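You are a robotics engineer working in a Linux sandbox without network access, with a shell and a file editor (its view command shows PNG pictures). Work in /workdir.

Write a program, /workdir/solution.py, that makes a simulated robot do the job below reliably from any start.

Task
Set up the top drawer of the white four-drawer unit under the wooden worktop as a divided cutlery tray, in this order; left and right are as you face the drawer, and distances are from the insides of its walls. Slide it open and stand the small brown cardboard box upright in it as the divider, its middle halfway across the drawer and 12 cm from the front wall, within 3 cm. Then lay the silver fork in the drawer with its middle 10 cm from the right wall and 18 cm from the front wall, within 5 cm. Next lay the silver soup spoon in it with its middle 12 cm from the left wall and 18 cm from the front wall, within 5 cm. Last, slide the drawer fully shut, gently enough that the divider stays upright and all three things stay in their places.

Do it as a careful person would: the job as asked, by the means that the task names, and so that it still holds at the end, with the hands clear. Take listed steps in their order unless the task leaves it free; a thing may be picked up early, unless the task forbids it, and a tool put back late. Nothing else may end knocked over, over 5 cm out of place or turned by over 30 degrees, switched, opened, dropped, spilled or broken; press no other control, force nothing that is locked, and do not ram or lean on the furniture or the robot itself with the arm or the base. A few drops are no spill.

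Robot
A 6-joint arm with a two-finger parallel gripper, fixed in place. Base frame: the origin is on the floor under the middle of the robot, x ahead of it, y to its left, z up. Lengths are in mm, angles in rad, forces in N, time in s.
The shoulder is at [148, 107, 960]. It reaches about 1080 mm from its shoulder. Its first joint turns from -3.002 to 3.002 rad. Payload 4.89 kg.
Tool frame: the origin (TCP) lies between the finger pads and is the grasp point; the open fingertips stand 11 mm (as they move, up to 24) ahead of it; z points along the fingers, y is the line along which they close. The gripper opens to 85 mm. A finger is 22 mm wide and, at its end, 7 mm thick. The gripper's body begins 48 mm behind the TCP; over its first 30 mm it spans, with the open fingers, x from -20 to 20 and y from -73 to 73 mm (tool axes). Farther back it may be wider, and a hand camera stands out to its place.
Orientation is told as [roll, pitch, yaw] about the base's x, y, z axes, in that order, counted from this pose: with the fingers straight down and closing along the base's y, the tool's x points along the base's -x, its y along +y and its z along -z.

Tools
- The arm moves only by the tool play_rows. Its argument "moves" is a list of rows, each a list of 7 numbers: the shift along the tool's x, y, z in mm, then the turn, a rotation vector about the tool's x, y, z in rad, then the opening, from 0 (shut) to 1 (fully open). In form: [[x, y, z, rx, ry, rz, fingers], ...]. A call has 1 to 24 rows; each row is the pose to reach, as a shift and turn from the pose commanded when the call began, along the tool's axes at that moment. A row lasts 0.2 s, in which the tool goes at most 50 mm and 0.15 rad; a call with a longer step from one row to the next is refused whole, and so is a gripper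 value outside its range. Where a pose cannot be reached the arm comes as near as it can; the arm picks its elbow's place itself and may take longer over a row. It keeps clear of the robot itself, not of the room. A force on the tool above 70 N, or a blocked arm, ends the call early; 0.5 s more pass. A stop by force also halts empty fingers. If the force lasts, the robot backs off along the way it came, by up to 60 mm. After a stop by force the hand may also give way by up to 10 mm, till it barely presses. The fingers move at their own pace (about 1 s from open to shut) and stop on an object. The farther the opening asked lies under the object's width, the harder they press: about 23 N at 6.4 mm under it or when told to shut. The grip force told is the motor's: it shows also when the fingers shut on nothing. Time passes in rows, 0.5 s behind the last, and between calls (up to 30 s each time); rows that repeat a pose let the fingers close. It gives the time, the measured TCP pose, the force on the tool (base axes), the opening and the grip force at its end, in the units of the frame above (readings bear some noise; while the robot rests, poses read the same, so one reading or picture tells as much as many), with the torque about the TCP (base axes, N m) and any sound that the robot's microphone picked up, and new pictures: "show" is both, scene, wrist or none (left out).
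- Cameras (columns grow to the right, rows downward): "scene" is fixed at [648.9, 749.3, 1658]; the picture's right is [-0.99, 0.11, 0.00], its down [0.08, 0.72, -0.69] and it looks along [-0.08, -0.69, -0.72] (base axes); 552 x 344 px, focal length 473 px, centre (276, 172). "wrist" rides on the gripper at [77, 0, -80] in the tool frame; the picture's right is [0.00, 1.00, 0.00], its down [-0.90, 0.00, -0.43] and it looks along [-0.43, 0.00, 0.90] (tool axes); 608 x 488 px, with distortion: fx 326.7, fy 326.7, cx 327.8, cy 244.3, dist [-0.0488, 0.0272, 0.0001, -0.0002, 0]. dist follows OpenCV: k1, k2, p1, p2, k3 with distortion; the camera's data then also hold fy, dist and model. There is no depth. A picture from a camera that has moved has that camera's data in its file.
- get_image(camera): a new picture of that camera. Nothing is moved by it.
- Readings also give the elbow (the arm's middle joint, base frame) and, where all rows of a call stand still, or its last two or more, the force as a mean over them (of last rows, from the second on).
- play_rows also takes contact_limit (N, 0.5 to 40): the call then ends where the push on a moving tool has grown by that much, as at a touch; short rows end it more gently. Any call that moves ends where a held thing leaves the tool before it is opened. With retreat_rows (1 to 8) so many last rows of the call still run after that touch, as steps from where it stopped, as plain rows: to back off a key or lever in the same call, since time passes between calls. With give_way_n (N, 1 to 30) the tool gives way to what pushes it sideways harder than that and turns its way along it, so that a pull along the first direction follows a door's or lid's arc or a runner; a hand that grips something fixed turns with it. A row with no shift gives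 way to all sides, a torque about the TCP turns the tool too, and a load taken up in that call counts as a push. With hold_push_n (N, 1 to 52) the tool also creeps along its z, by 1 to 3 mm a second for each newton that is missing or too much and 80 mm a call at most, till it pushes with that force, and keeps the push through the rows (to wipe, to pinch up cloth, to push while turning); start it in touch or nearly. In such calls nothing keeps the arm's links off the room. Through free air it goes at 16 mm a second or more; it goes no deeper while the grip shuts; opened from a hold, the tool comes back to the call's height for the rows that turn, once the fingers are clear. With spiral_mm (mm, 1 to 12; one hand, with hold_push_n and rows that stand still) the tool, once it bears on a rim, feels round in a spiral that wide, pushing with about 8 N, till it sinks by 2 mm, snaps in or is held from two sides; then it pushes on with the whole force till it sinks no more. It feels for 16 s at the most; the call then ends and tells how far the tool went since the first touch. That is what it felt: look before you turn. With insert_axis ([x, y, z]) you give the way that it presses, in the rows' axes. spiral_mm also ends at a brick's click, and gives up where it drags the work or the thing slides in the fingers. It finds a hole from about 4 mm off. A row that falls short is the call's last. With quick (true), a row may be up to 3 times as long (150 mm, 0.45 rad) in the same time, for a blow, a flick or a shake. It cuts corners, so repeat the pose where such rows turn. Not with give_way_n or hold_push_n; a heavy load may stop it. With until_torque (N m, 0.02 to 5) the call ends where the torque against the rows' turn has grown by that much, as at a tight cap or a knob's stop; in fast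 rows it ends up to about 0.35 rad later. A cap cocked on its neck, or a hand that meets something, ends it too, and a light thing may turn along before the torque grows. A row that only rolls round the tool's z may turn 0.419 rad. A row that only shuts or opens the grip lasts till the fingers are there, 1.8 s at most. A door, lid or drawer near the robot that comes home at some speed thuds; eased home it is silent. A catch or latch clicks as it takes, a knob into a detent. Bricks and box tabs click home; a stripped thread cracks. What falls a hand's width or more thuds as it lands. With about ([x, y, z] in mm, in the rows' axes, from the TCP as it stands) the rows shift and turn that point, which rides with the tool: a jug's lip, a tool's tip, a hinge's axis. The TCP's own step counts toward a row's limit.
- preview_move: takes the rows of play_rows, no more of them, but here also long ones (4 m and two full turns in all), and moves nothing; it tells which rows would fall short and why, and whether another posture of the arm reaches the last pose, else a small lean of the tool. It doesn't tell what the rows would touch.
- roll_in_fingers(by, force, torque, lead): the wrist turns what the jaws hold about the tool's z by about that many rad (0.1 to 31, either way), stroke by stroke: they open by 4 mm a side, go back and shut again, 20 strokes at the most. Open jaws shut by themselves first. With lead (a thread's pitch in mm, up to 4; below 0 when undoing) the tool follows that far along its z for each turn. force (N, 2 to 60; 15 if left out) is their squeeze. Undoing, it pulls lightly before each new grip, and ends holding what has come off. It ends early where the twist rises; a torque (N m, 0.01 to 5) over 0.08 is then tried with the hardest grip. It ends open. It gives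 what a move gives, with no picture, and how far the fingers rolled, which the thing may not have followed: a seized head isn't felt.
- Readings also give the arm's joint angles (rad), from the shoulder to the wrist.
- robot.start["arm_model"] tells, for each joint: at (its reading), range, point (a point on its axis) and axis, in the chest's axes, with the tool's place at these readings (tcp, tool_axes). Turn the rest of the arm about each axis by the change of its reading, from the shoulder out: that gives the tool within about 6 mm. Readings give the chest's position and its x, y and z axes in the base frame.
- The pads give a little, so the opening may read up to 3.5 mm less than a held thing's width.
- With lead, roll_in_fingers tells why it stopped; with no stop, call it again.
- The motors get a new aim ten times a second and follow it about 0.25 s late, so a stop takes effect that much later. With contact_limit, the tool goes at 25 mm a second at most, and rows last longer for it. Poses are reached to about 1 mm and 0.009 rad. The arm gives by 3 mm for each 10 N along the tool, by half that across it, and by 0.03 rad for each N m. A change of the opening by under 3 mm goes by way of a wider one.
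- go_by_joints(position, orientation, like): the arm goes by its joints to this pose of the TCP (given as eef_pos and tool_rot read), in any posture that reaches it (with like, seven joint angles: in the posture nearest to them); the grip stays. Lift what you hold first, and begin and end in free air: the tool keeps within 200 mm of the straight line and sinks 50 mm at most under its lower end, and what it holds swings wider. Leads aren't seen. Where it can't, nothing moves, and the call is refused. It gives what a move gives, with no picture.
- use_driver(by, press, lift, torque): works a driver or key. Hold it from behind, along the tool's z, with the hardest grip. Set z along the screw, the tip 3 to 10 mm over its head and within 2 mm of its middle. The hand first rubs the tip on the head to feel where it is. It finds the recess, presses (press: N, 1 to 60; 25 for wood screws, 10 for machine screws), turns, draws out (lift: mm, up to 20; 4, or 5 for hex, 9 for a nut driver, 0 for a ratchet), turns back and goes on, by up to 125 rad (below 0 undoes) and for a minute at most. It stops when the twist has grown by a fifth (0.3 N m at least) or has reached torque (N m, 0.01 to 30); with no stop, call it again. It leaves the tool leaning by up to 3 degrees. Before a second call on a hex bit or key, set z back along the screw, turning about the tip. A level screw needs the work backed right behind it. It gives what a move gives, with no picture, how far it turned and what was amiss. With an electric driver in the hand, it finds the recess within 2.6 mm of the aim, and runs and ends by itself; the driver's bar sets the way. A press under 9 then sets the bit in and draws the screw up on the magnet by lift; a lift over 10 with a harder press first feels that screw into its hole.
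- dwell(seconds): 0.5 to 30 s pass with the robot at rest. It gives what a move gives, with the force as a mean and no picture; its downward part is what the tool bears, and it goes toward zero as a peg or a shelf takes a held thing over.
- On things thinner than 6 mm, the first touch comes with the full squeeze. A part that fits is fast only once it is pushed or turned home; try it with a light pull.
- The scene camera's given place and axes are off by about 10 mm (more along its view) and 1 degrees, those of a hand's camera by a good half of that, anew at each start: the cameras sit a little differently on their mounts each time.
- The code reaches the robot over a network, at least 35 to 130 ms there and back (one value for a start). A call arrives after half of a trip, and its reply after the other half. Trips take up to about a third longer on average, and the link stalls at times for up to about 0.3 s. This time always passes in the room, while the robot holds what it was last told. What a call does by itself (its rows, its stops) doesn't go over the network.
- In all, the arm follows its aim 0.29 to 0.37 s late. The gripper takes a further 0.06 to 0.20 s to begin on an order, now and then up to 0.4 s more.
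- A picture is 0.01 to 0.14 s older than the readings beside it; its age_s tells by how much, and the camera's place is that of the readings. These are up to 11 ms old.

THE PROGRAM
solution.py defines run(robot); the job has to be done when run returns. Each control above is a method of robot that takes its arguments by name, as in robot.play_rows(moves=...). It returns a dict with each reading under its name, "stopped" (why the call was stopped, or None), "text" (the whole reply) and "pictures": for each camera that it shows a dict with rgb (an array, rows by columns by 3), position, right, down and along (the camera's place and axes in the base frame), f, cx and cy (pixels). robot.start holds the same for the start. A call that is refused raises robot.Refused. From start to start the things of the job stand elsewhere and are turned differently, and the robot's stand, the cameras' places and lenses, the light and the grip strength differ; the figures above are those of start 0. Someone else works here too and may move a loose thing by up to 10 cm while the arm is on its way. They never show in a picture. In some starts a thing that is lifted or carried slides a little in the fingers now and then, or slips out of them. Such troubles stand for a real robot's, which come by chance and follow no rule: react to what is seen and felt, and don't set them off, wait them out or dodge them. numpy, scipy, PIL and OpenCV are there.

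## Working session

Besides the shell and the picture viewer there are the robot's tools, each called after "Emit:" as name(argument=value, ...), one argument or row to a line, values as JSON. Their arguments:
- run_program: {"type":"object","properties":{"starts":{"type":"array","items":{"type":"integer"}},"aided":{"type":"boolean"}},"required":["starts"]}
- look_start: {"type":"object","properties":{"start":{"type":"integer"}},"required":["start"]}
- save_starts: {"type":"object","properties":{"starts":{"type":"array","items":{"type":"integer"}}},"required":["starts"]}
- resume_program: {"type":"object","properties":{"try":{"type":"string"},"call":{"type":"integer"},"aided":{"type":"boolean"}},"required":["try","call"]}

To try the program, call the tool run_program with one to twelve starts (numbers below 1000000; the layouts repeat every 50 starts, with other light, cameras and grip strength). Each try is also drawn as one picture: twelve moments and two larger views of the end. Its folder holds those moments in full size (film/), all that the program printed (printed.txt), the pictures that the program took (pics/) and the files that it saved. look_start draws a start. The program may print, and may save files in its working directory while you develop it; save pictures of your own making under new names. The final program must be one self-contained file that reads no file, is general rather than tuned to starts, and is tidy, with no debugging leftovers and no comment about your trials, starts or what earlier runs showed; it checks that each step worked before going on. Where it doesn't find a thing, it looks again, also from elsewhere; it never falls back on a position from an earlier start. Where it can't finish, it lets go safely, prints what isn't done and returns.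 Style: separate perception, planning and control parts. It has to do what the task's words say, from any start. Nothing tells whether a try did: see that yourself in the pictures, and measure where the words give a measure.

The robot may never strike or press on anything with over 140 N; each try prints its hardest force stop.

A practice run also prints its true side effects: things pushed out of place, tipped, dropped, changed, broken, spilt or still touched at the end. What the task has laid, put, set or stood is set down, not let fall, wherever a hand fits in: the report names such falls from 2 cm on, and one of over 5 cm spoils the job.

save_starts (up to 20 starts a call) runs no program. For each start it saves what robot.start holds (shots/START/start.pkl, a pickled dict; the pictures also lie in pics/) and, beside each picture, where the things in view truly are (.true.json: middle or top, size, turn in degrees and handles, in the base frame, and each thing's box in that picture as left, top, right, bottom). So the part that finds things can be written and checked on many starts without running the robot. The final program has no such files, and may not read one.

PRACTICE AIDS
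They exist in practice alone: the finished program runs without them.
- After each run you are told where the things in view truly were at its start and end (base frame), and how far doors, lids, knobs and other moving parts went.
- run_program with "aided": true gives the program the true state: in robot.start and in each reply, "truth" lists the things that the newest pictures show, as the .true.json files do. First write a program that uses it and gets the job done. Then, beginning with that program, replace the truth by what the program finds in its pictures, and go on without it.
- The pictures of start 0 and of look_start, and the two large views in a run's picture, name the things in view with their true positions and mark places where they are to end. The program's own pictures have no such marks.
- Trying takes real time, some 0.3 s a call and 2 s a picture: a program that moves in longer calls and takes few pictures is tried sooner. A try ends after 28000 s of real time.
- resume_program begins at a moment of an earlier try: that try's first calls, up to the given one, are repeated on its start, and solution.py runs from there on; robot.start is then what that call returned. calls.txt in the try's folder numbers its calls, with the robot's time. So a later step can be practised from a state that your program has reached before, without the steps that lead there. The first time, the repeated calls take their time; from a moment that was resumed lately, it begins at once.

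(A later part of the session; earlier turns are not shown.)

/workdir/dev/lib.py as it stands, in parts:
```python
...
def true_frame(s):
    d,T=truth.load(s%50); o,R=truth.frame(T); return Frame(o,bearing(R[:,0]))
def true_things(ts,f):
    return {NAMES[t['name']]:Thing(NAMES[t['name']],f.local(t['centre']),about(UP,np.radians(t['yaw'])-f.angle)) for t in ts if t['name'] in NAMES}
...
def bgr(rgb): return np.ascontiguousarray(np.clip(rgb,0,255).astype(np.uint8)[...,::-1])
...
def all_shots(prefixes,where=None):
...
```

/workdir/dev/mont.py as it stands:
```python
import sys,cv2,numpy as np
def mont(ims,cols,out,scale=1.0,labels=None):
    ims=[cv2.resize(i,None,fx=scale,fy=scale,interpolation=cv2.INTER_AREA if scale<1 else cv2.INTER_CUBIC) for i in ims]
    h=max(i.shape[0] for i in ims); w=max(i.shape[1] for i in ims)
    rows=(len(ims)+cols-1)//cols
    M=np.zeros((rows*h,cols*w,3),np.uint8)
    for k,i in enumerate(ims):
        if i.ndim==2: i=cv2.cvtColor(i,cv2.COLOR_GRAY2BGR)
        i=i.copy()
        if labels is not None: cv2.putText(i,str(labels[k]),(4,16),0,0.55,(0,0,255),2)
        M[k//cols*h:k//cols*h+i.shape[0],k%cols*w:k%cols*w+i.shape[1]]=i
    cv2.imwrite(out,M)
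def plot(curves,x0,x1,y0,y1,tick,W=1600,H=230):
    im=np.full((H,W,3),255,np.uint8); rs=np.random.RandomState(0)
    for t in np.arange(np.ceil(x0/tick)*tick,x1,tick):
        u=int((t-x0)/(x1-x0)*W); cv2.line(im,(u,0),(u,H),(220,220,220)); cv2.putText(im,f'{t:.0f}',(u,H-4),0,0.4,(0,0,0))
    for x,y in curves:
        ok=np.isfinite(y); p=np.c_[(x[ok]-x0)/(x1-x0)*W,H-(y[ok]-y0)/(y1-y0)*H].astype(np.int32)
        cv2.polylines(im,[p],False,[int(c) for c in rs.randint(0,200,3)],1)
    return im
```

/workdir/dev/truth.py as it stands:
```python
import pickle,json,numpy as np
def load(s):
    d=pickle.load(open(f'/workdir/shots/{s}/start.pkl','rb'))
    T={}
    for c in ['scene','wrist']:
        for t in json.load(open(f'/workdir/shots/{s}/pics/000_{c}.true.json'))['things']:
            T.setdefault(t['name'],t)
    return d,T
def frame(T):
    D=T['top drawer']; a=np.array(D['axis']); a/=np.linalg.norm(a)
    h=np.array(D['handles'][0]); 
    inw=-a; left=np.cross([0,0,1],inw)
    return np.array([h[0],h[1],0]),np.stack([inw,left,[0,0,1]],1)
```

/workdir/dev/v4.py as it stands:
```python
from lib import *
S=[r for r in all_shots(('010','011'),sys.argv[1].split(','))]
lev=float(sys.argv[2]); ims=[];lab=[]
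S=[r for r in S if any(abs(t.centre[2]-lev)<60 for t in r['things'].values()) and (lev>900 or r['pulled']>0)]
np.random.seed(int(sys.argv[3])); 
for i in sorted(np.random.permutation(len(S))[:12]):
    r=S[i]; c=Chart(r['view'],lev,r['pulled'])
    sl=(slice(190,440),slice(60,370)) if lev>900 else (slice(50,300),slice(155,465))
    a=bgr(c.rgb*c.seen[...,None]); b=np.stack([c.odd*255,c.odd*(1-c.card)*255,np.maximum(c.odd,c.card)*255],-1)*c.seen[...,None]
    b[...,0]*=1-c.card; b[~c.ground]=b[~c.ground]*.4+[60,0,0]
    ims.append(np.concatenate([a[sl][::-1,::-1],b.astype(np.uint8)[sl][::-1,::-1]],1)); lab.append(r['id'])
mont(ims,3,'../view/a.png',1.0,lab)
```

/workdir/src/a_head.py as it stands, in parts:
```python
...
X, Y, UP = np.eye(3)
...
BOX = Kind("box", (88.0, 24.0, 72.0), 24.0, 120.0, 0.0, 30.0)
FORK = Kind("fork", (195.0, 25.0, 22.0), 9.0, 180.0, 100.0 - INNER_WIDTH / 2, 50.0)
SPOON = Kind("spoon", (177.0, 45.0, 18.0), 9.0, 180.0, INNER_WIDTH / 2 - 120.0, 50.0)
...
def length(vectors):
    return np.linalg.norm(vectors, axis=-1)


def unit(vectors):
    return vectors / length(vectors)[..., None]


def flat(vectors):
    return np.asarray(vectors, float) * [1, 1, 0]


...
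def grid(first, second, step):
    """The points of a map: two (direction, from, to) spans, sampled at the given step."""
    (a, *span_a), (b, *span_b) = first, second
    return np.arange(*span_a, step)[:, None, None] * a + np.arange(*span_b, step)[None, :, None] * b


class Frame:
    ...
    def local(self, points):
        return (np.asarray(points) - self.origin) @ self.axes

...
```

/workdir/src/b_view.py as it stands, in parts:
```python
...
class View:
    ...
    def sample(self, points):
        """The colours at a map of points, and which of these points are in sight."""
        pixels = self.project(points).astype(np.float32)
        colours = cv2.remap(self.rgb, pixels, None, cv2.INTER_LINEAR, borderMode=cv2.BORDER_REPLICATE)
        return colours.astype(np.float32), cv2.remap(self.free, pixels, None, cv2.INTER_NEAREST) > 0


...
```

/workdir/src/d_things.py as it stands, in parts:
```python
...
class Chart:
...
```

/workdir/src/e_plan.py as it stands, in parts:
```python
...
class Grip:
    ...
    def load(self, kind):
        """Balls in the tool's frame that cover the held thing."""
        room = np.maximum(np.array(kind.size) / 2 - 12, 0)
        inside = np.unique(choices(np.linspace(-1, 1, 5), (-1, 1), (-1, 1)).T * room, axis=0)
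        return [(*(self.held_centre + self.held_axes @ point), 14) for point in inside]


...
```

View /workdir/view/a.png

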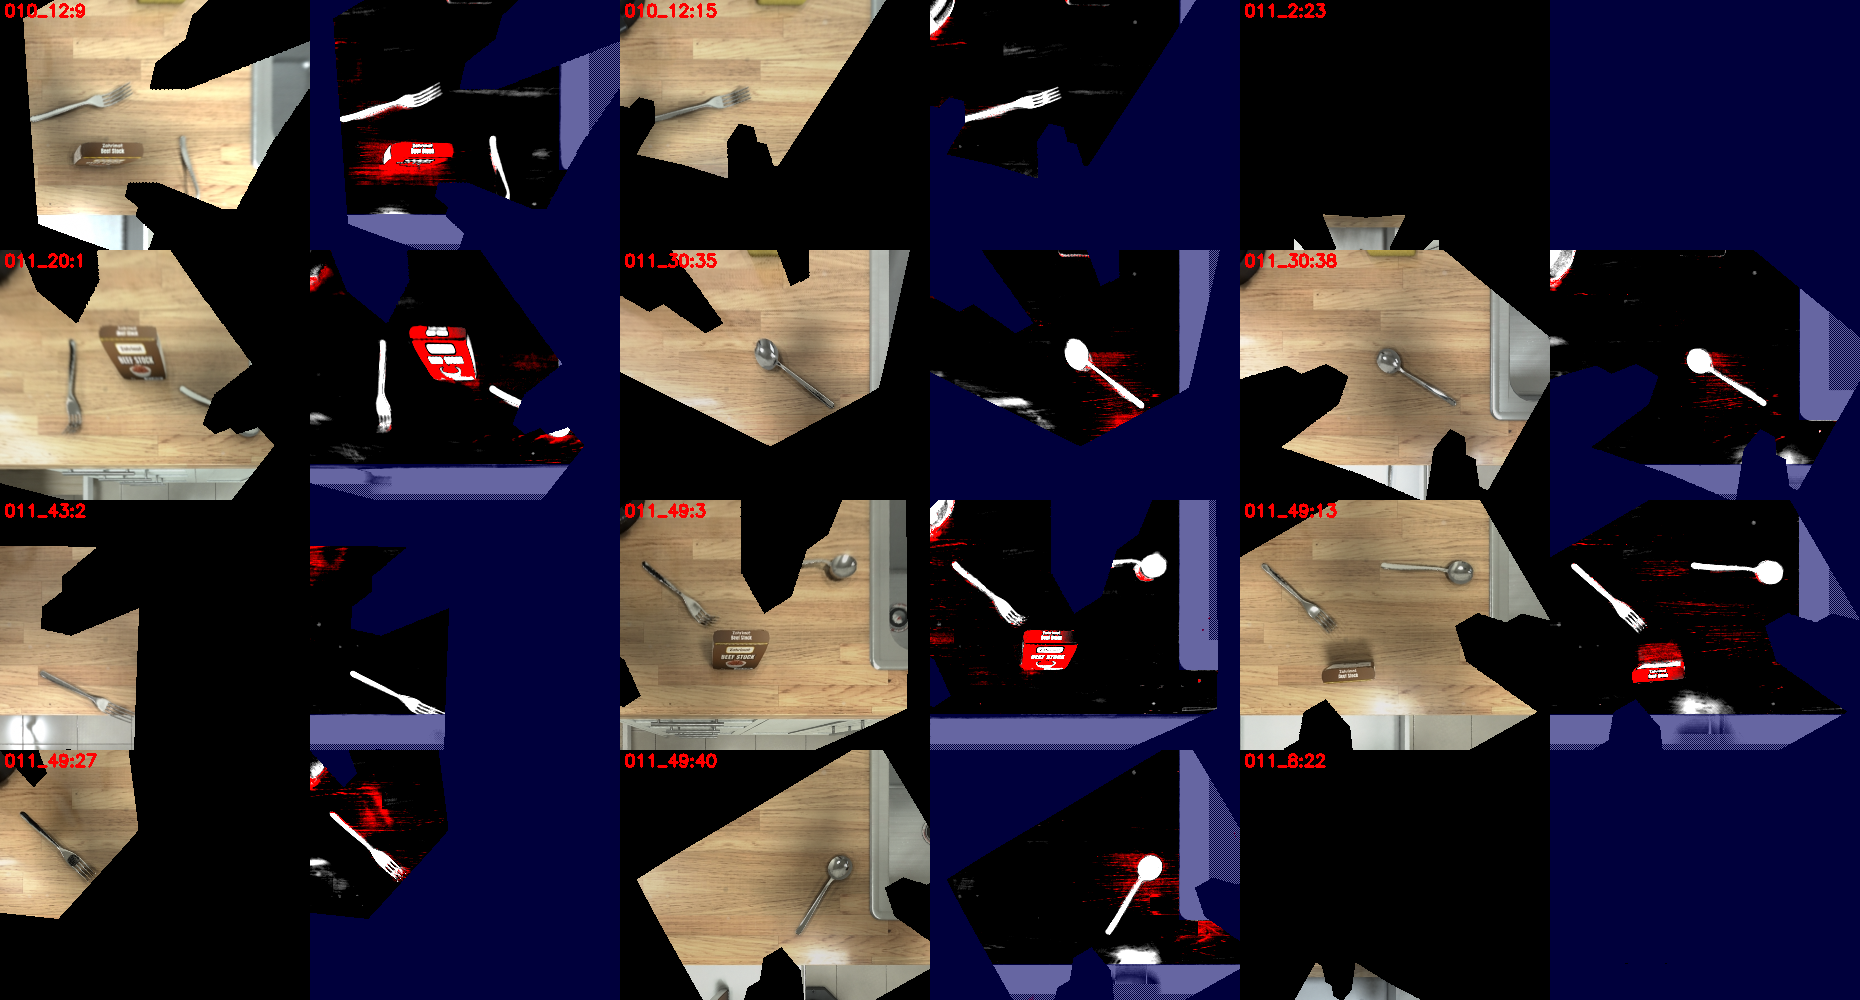

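```bash
cd /workdir/dev && python v4.py come_over,search 760 1
```

```text
(no output)
```

View /workdir/view/a.png

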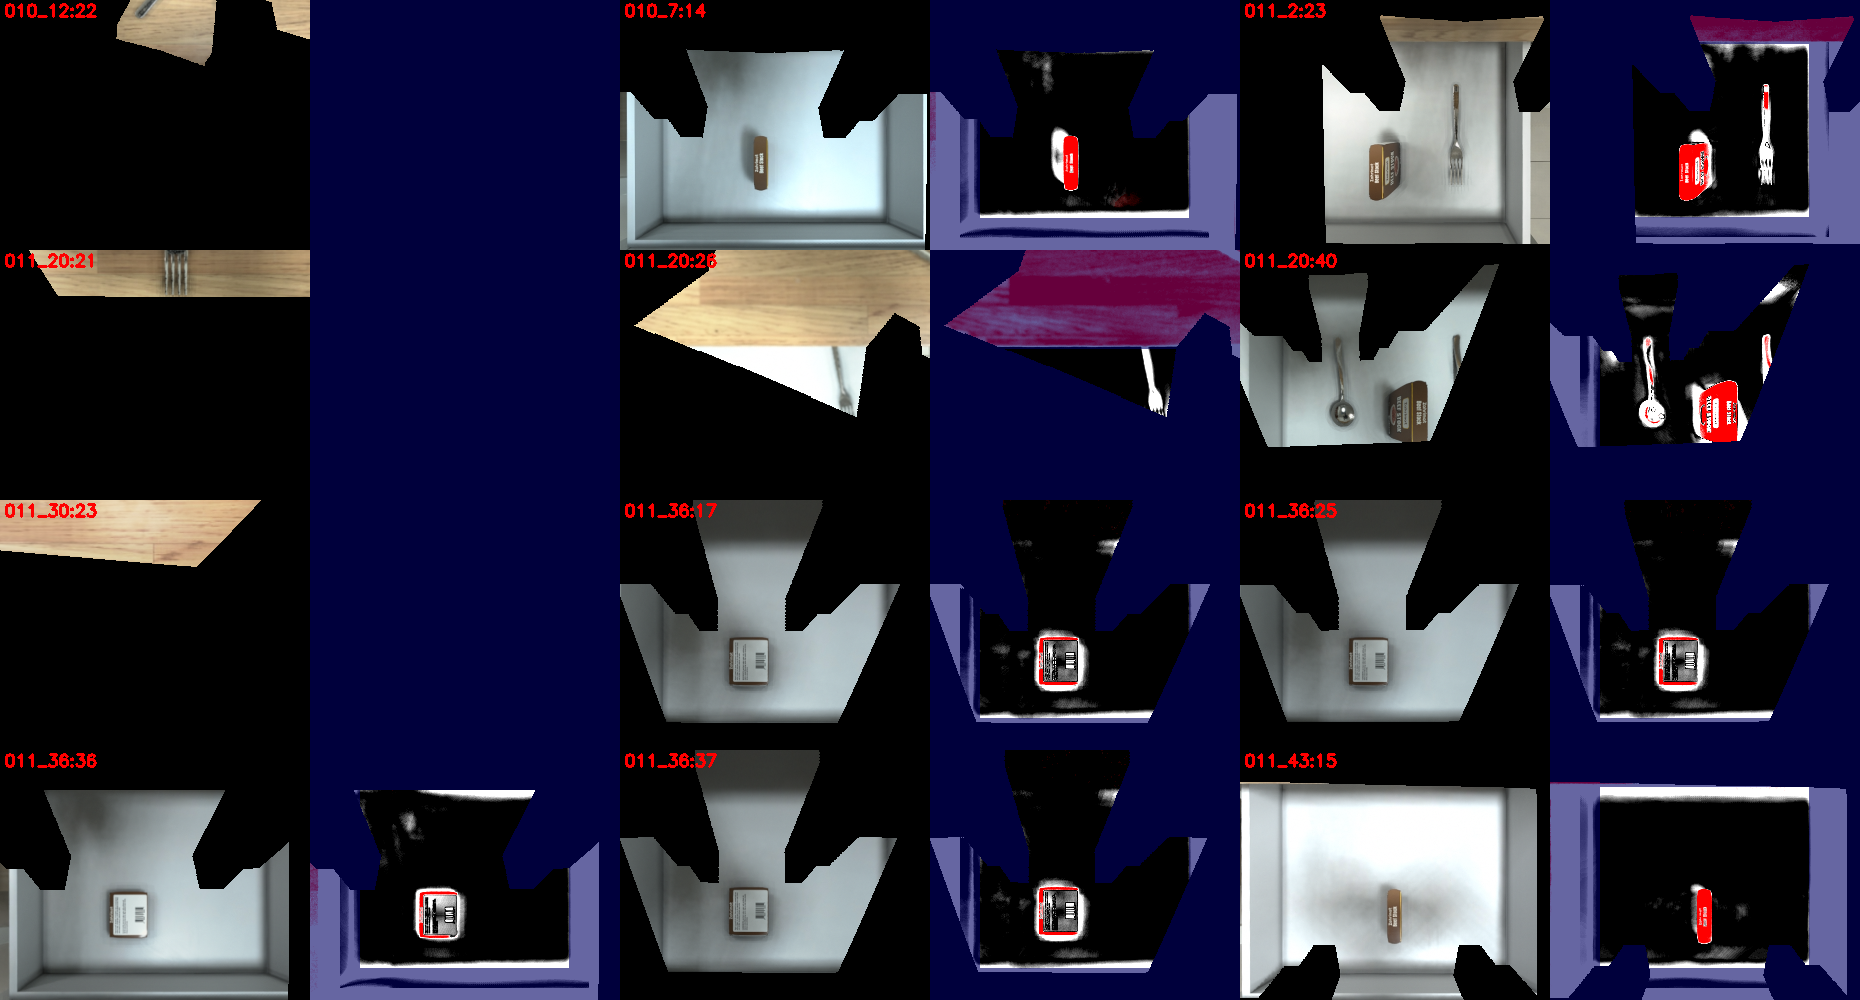

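```bash
cd /workdir/dev && cat > t9.py <<'E'
from lib import *
S=[r for r in all_shots(('010','011'),['survey','come_over','search','take'])]
faces={'front-':(-Y,X,UP,44,36,12),'back+':(Y,-X,UP,44,36,12),'top':(UP,X,Y,44,12,36),'end+':(X,Y,UP,12,36,44),'end-':(-X,-Y,UP,12,36,44)}
acc={k:[] for k in faces}
for r in S:
    t=r['things'].get(BOX)
    if t is None or r['tilt'][BOX]>2 or r['width']<40: continue
    v=r['view']
    for k,(n,a,b,ha,hb,hn) in faces.items():
        p=t.centre+(grid((b,-hb-8,hb+8),(a,-ha-8,ha+8),0.5)+n*hn)@t.axes.T
        d=v.position-(t.centre+t.axes@n*hn); c=unit(d)@(t.axes@n)
        if c<0.25: continue
        rgb,seen=v.sample(p)
        if seen.mean()>.97: acc[k].append((c/length(d),rgb,r['id']))
ims=[];lab=[]
for k in faces:
    acc[k].sort(key=lambda a:-a[0]); print(k,len(acc[k]))
    if acc[k]:
        for im in [np.median([a[1] for a in acc[k]],0)]+[a[1] for a in acc[k][:2]]: ims.append(bgr(im[::-1]*1.3)); lab.append(k)
mont(ims,3,'../view/a.png',2.0,None)
a=cv2.imread('../view/a.png'); h=a.shape[0]//5; cv2.imwrite('../view/a.png',np.concatenate([np.concatenate([a[:2*h],a[2*h:3*h][:170]]),np.concatenate([a[3*h:,:][:, np.r_[0:170,416:586,832:1002]],np.zeros((170,510,3),np.uint8)])],1))
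E
python t9.py
```

```text
front- 48
back+ 23
top 125
end+ 18
end- 21
```

View /workdir/view/a.png

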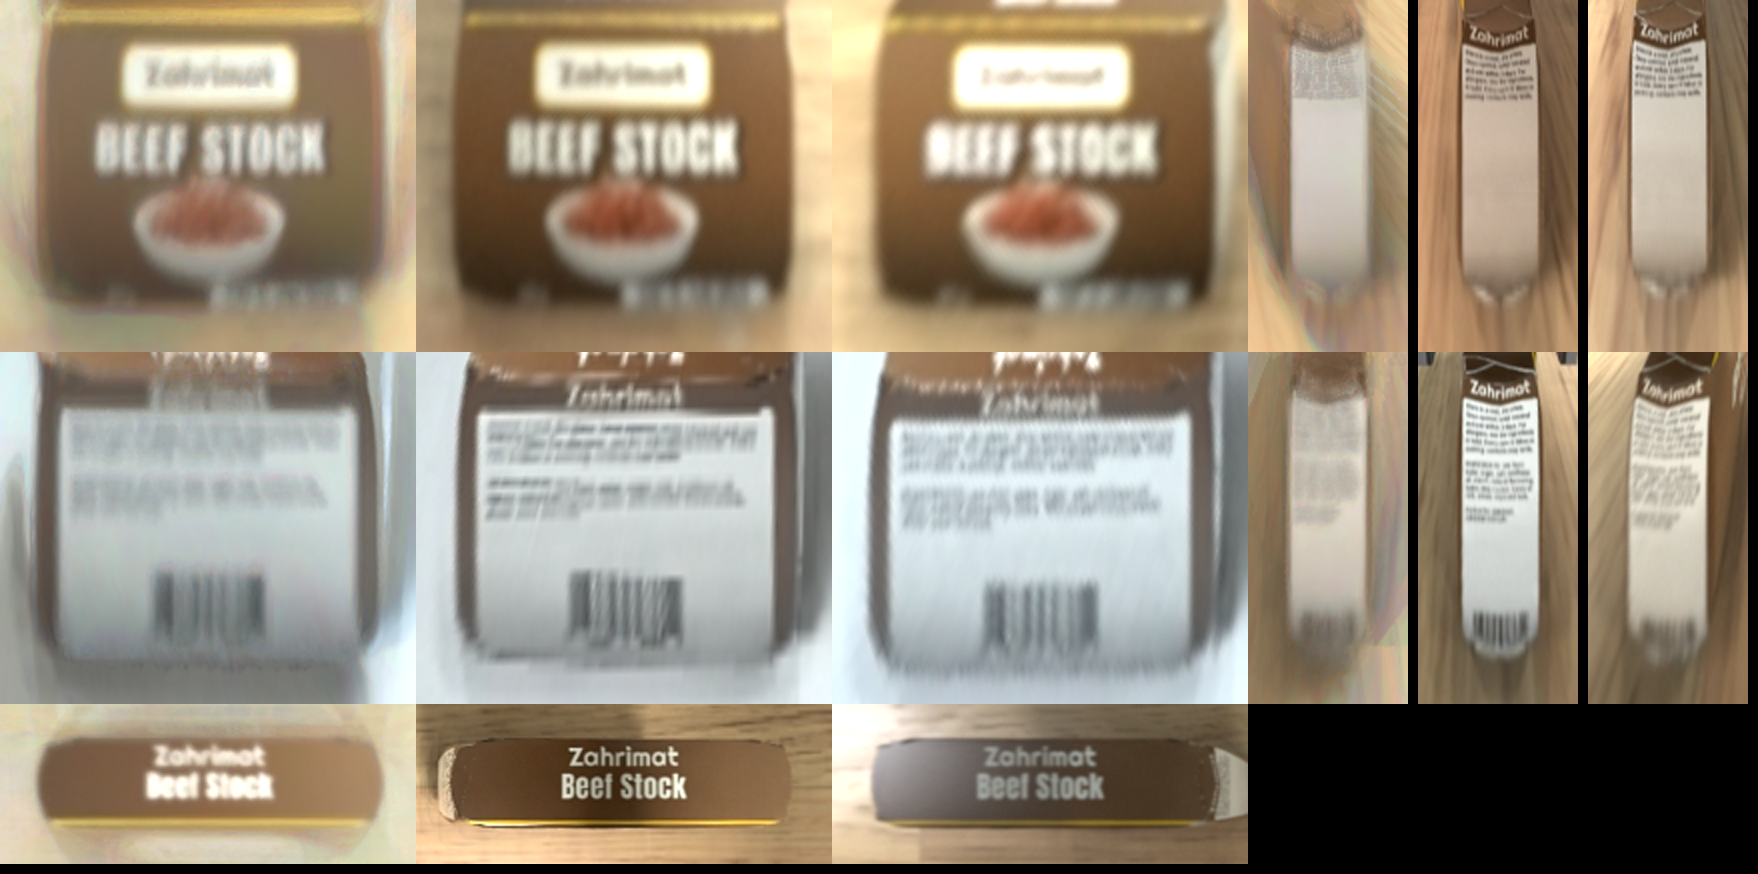

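```bash
cd /workdir/dev && cat > t10.py <<'E'
from lib import *
S=[r for r in all_shots(('010','011'),['survey','come_over','search'])]
H=np.arange(0,26,2.0); acc={k:[np.zeros((len(H),40*2,240*2)),np.zeros((len(H),80,480))] for k in (FORK,SPOON)}
for r in S:
    ts={k:t for k,t in r['things'].items() if k is not BOX and t.centre[2]>900}
    if not ts: continue
    c=Chart(r['view'],910.,r['pulled'])
    if c.ground.sum()<500: continue
    ev=np.stack([c.odd*(1-c.card),c.ground],-1).astype(np.float32)
    for k,t in ts.items():
        if r['tilt'][k]>5: continue
        for i,h in enumerate(H):
            p=flat(t.centre)+grid((t.axes[:,1],-40,40),(t.axes[:,0],-120,120),0.5)[::2]+(910+h)*UP
            rays=p-c.eye; q=c.eye+rays*((910-c.eye[2])/rays[...,2:])
            e=cv2.remap(ev,((q-c.points[0,0])[...,1::-1]/c.STEP).astype(np.float32),None,cv2.INTER_LINEAR)
            acc[k][0][i]+=e[...,0]*e[...,1]; acc[k][1][i]+=e[...,1]
ims=[]
for k,(a,n) in acc.items():
    m=a/np.maximum(n,1); sharp=cv2.blur((m**2).sum(1)/np.maximum(m.sum(1),1),(15,1)); best=sharp.argmax(0)
    im=m[best,:,np.arange(480)].T
    ims.append(cv2.resize((im*255).astype(np.uint8),(1440,480)))
    print(k.name)
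    for x in range(-100,105,10):
        j=(x+120)*2; print(x,'h',H[best[j]],'halfw',round(im[:,j].sum()/2,1),'peak',round(im[:,j].max(),2),'c',round((im[:,j]*np.arange(-40,40)).sum()/im[:,j].sum(),1))
cv2.imwrite('../view/a.png',np.concatenate(ims))
print(sorted({r['tilt'][SPOON] for r in S if SPOON in r['tilt']}),sorted({r['tilt'][FORK] for r in S if FORK in r['tilt']}))
E
python t10.py
```

```text
fork
-100 h 0.0 halfw 2.1 peak 0.39 c 0.1
-90 h 2.0 halfw 6.4 peak 1.0 c 0.0
-80 h 2.0 halfw 6.2 peak 0.99 c 0.0
-70 h 4.0 halfw 6.0 peak 0.99 c -0.3
-60 h 4.0 halfw 6.0 peak 0.99 c -0.1
-50 h 4.0 halfw 6.1 peak 1.0 c 0.0
-40 h 6.0 halfw 6.0 peak 1.0 c -0.1
-30 h 6.0 halfw 5.8 peak 0.98 c -0.5
-20 h 8.0 halfw 5.4 peak 0.96 c -1.0
-10 h 8.0 halfw 5.0 peak 0.96 c -1.0
0 h 8.0 halfw 4.4 peak 0.95 c -0.7
10 h 10.0 halfw 4.7 peak 0.97 c -1.0
20 h 8.0 halfw 6.8 peak 0.98 c -0.5
30 h 8.0 halfw 10.6 peak 0.99 c -0.7
40 h 6.0 halfw 12.8 peak 0.98 c -0.7
50 h 4.0 halfw 12.9 peak 0.99 c -0.7
60 h 2.0 halfw 9.2 peak 0.89 c -1.2
70 h 4.0 halfw 10.3 peak 0.91 c -1.0
80 h 8.0 halfw 10.5 peak 0.92 c -0.7
90 h 16.0 halfw 7.5 peak 0.74 c -1.8
100 h 0.0 halfw 3.1 peak 0.24 c 2.3
spoon
-100 h 24.0 halfw 0.5 peak 0.04 c -6.5
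-90 h 0.0 halfw 2.1 peak 0.43 c -1.2
-80 h 2.0 halfw 6.6 peak 1.0 c -0.4
-70 h 2.0 halfw 6.3 peak 1.0 c -0.3
-60 h 2.0 halfw 6.3 peak 1.0 c -0.3
-50 h 4.0 halfw 6.6 peak 1.0 c -0.4
-40 h 4.0 halfw 6.7 peak 1.0 c -0.2
-30 h 8.0 halfw 6.3 peak 1.0 c -0.5
-20 h 10.0 halfw 5.6 peak 1.0 c -0.3
-10 h 12.0 halfw 5.1 peak 1.0 c -0.1
0 h 14.0 halfw 4.4 peak 1.0 c 0.1
10 h 16.0 halfw 3.9 peak 0.98 c 0.2
20 h 18.0 halfw 3.7 peak 1.0 c 0.3
30 h 16.0 halfw 4.9 peak 0.96 c -0.4
40 h 10.0 halfw 10.3 peak 0.91 c -0.9
50 h 14.0 halfw 19.9 peak 1.0 c -0.4
60 h 14.0 halfw 23.8 peak 1.0 c -0.2
70 h 14.0 halfw 23.6 peak 1.0 c 0.3
80 h 14.0 halfw 19.3 peak 1.0 c 0.3
90 h 10.0 halfw 7.5 peak 0.63 c -0.1
100 h 0.0 halfw 3.7 peak 0.17 c -0.1
[0, 1, 2, 4, 13, 17] [0]
```

View /workdir/view/a.png

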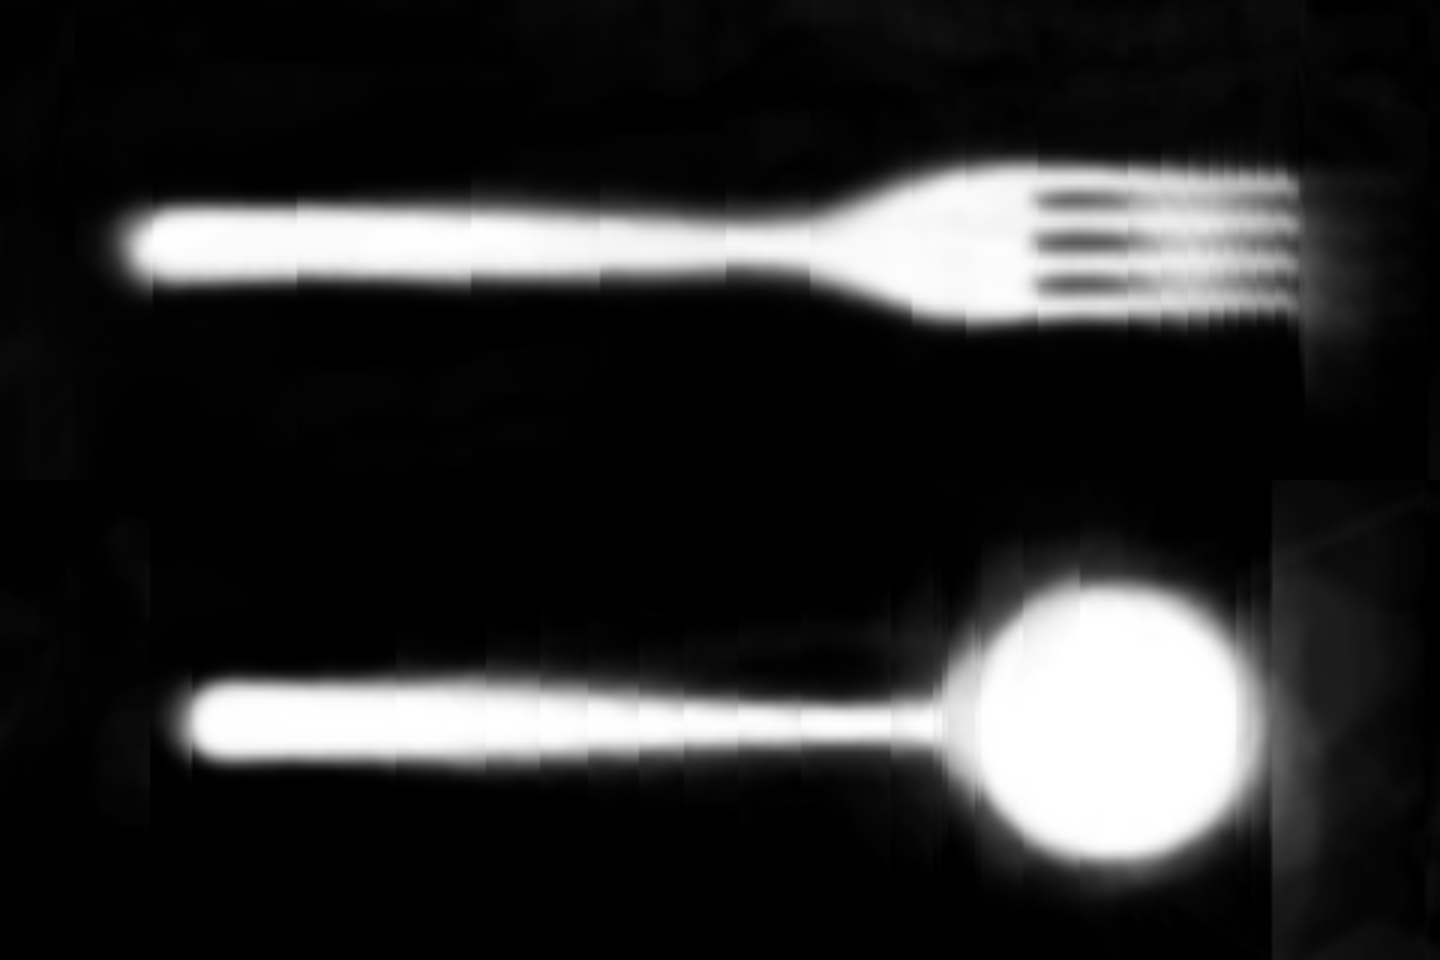

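```bash
cd /workdir/dev && cat > t11.py <<'E'
from lib import *
out=[]
for s in range(50):
    d,T=truth.load(s); f=true_frame(s); th=true_things(T.values(),f)
    for k in (FORK,SPOON):
        if k in th:
            t=th[k]; h=t.centre+t.axes[:,0]*65; e=t.centre-t.axes[:,0]*k.size[0]/2
            def off(p): return max(-2-p[0], min(p[0]-90,-380-p[1]))
            if off(h)>-20 or off(e)>0: out.append(f"{s}{k.name[0]}: head{off(h):.0f} end{off(e):.0f} tilt{T['fork' if k is FORK else 'soup spoon']['tilt']}")
        else: out.append(f'{s} no {k.name}')
print('; '.join(out))
print(sorted({n for s in range(50) for n in truth.load(s)[1]}))
import collections
P=collections.defaultdict(list)
for s in range(50):
    d,T=truth.load(s); f=true_frame(s)
    for n,t in T.items():
        if 'centre' in t: P[n].append(f.local(t['centre']))
for n,p in P.items(): print(n,len(p),np.min(p,0).round(),np.max(p,0).round())
E
python t11.py
```

```text
1f: head-20 end-42 tilt0; 5f: head-125 end15 tilt0; 8s: head-11 end-82 tilt0; 10f: head-18 end-161 tilt0; 10s: head-58 end14 tilt1; 12s: head-5 end-137 tilt0; 13s: head-18 end-53 tilt0; 16s: head-7 end-86 tilt0; 17f: head-140 end21 tilt0; 20s: head-20 end-137 tilt0; 36s: head-5 end-44 tilt1; 37s: head-18 end-123 tilt0; 40f: head-153 end7 tilt0; 41f: head-14 end-176 tilt0; 42f: head-115 end17 tilt0; 43f: head-10 end-87 tilt0
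['fork', 'soup spoon', 'stock cube box', 'tap spout', 'top drawer']
top drawer 50 [245.  -1. 778.] [246.   1. 778.]
stock cube box 50 [  60. -218.  946.] [195. -49. 946.]
fork 50 [  27. -119.  921.] [234.   0. 921.]
soup spoon 50 [  31. -340.  919.] [ 371. -138.  920.]
tap spout 2 [ 470. -651. 1182.] [ 470. -650. 1182.]
```

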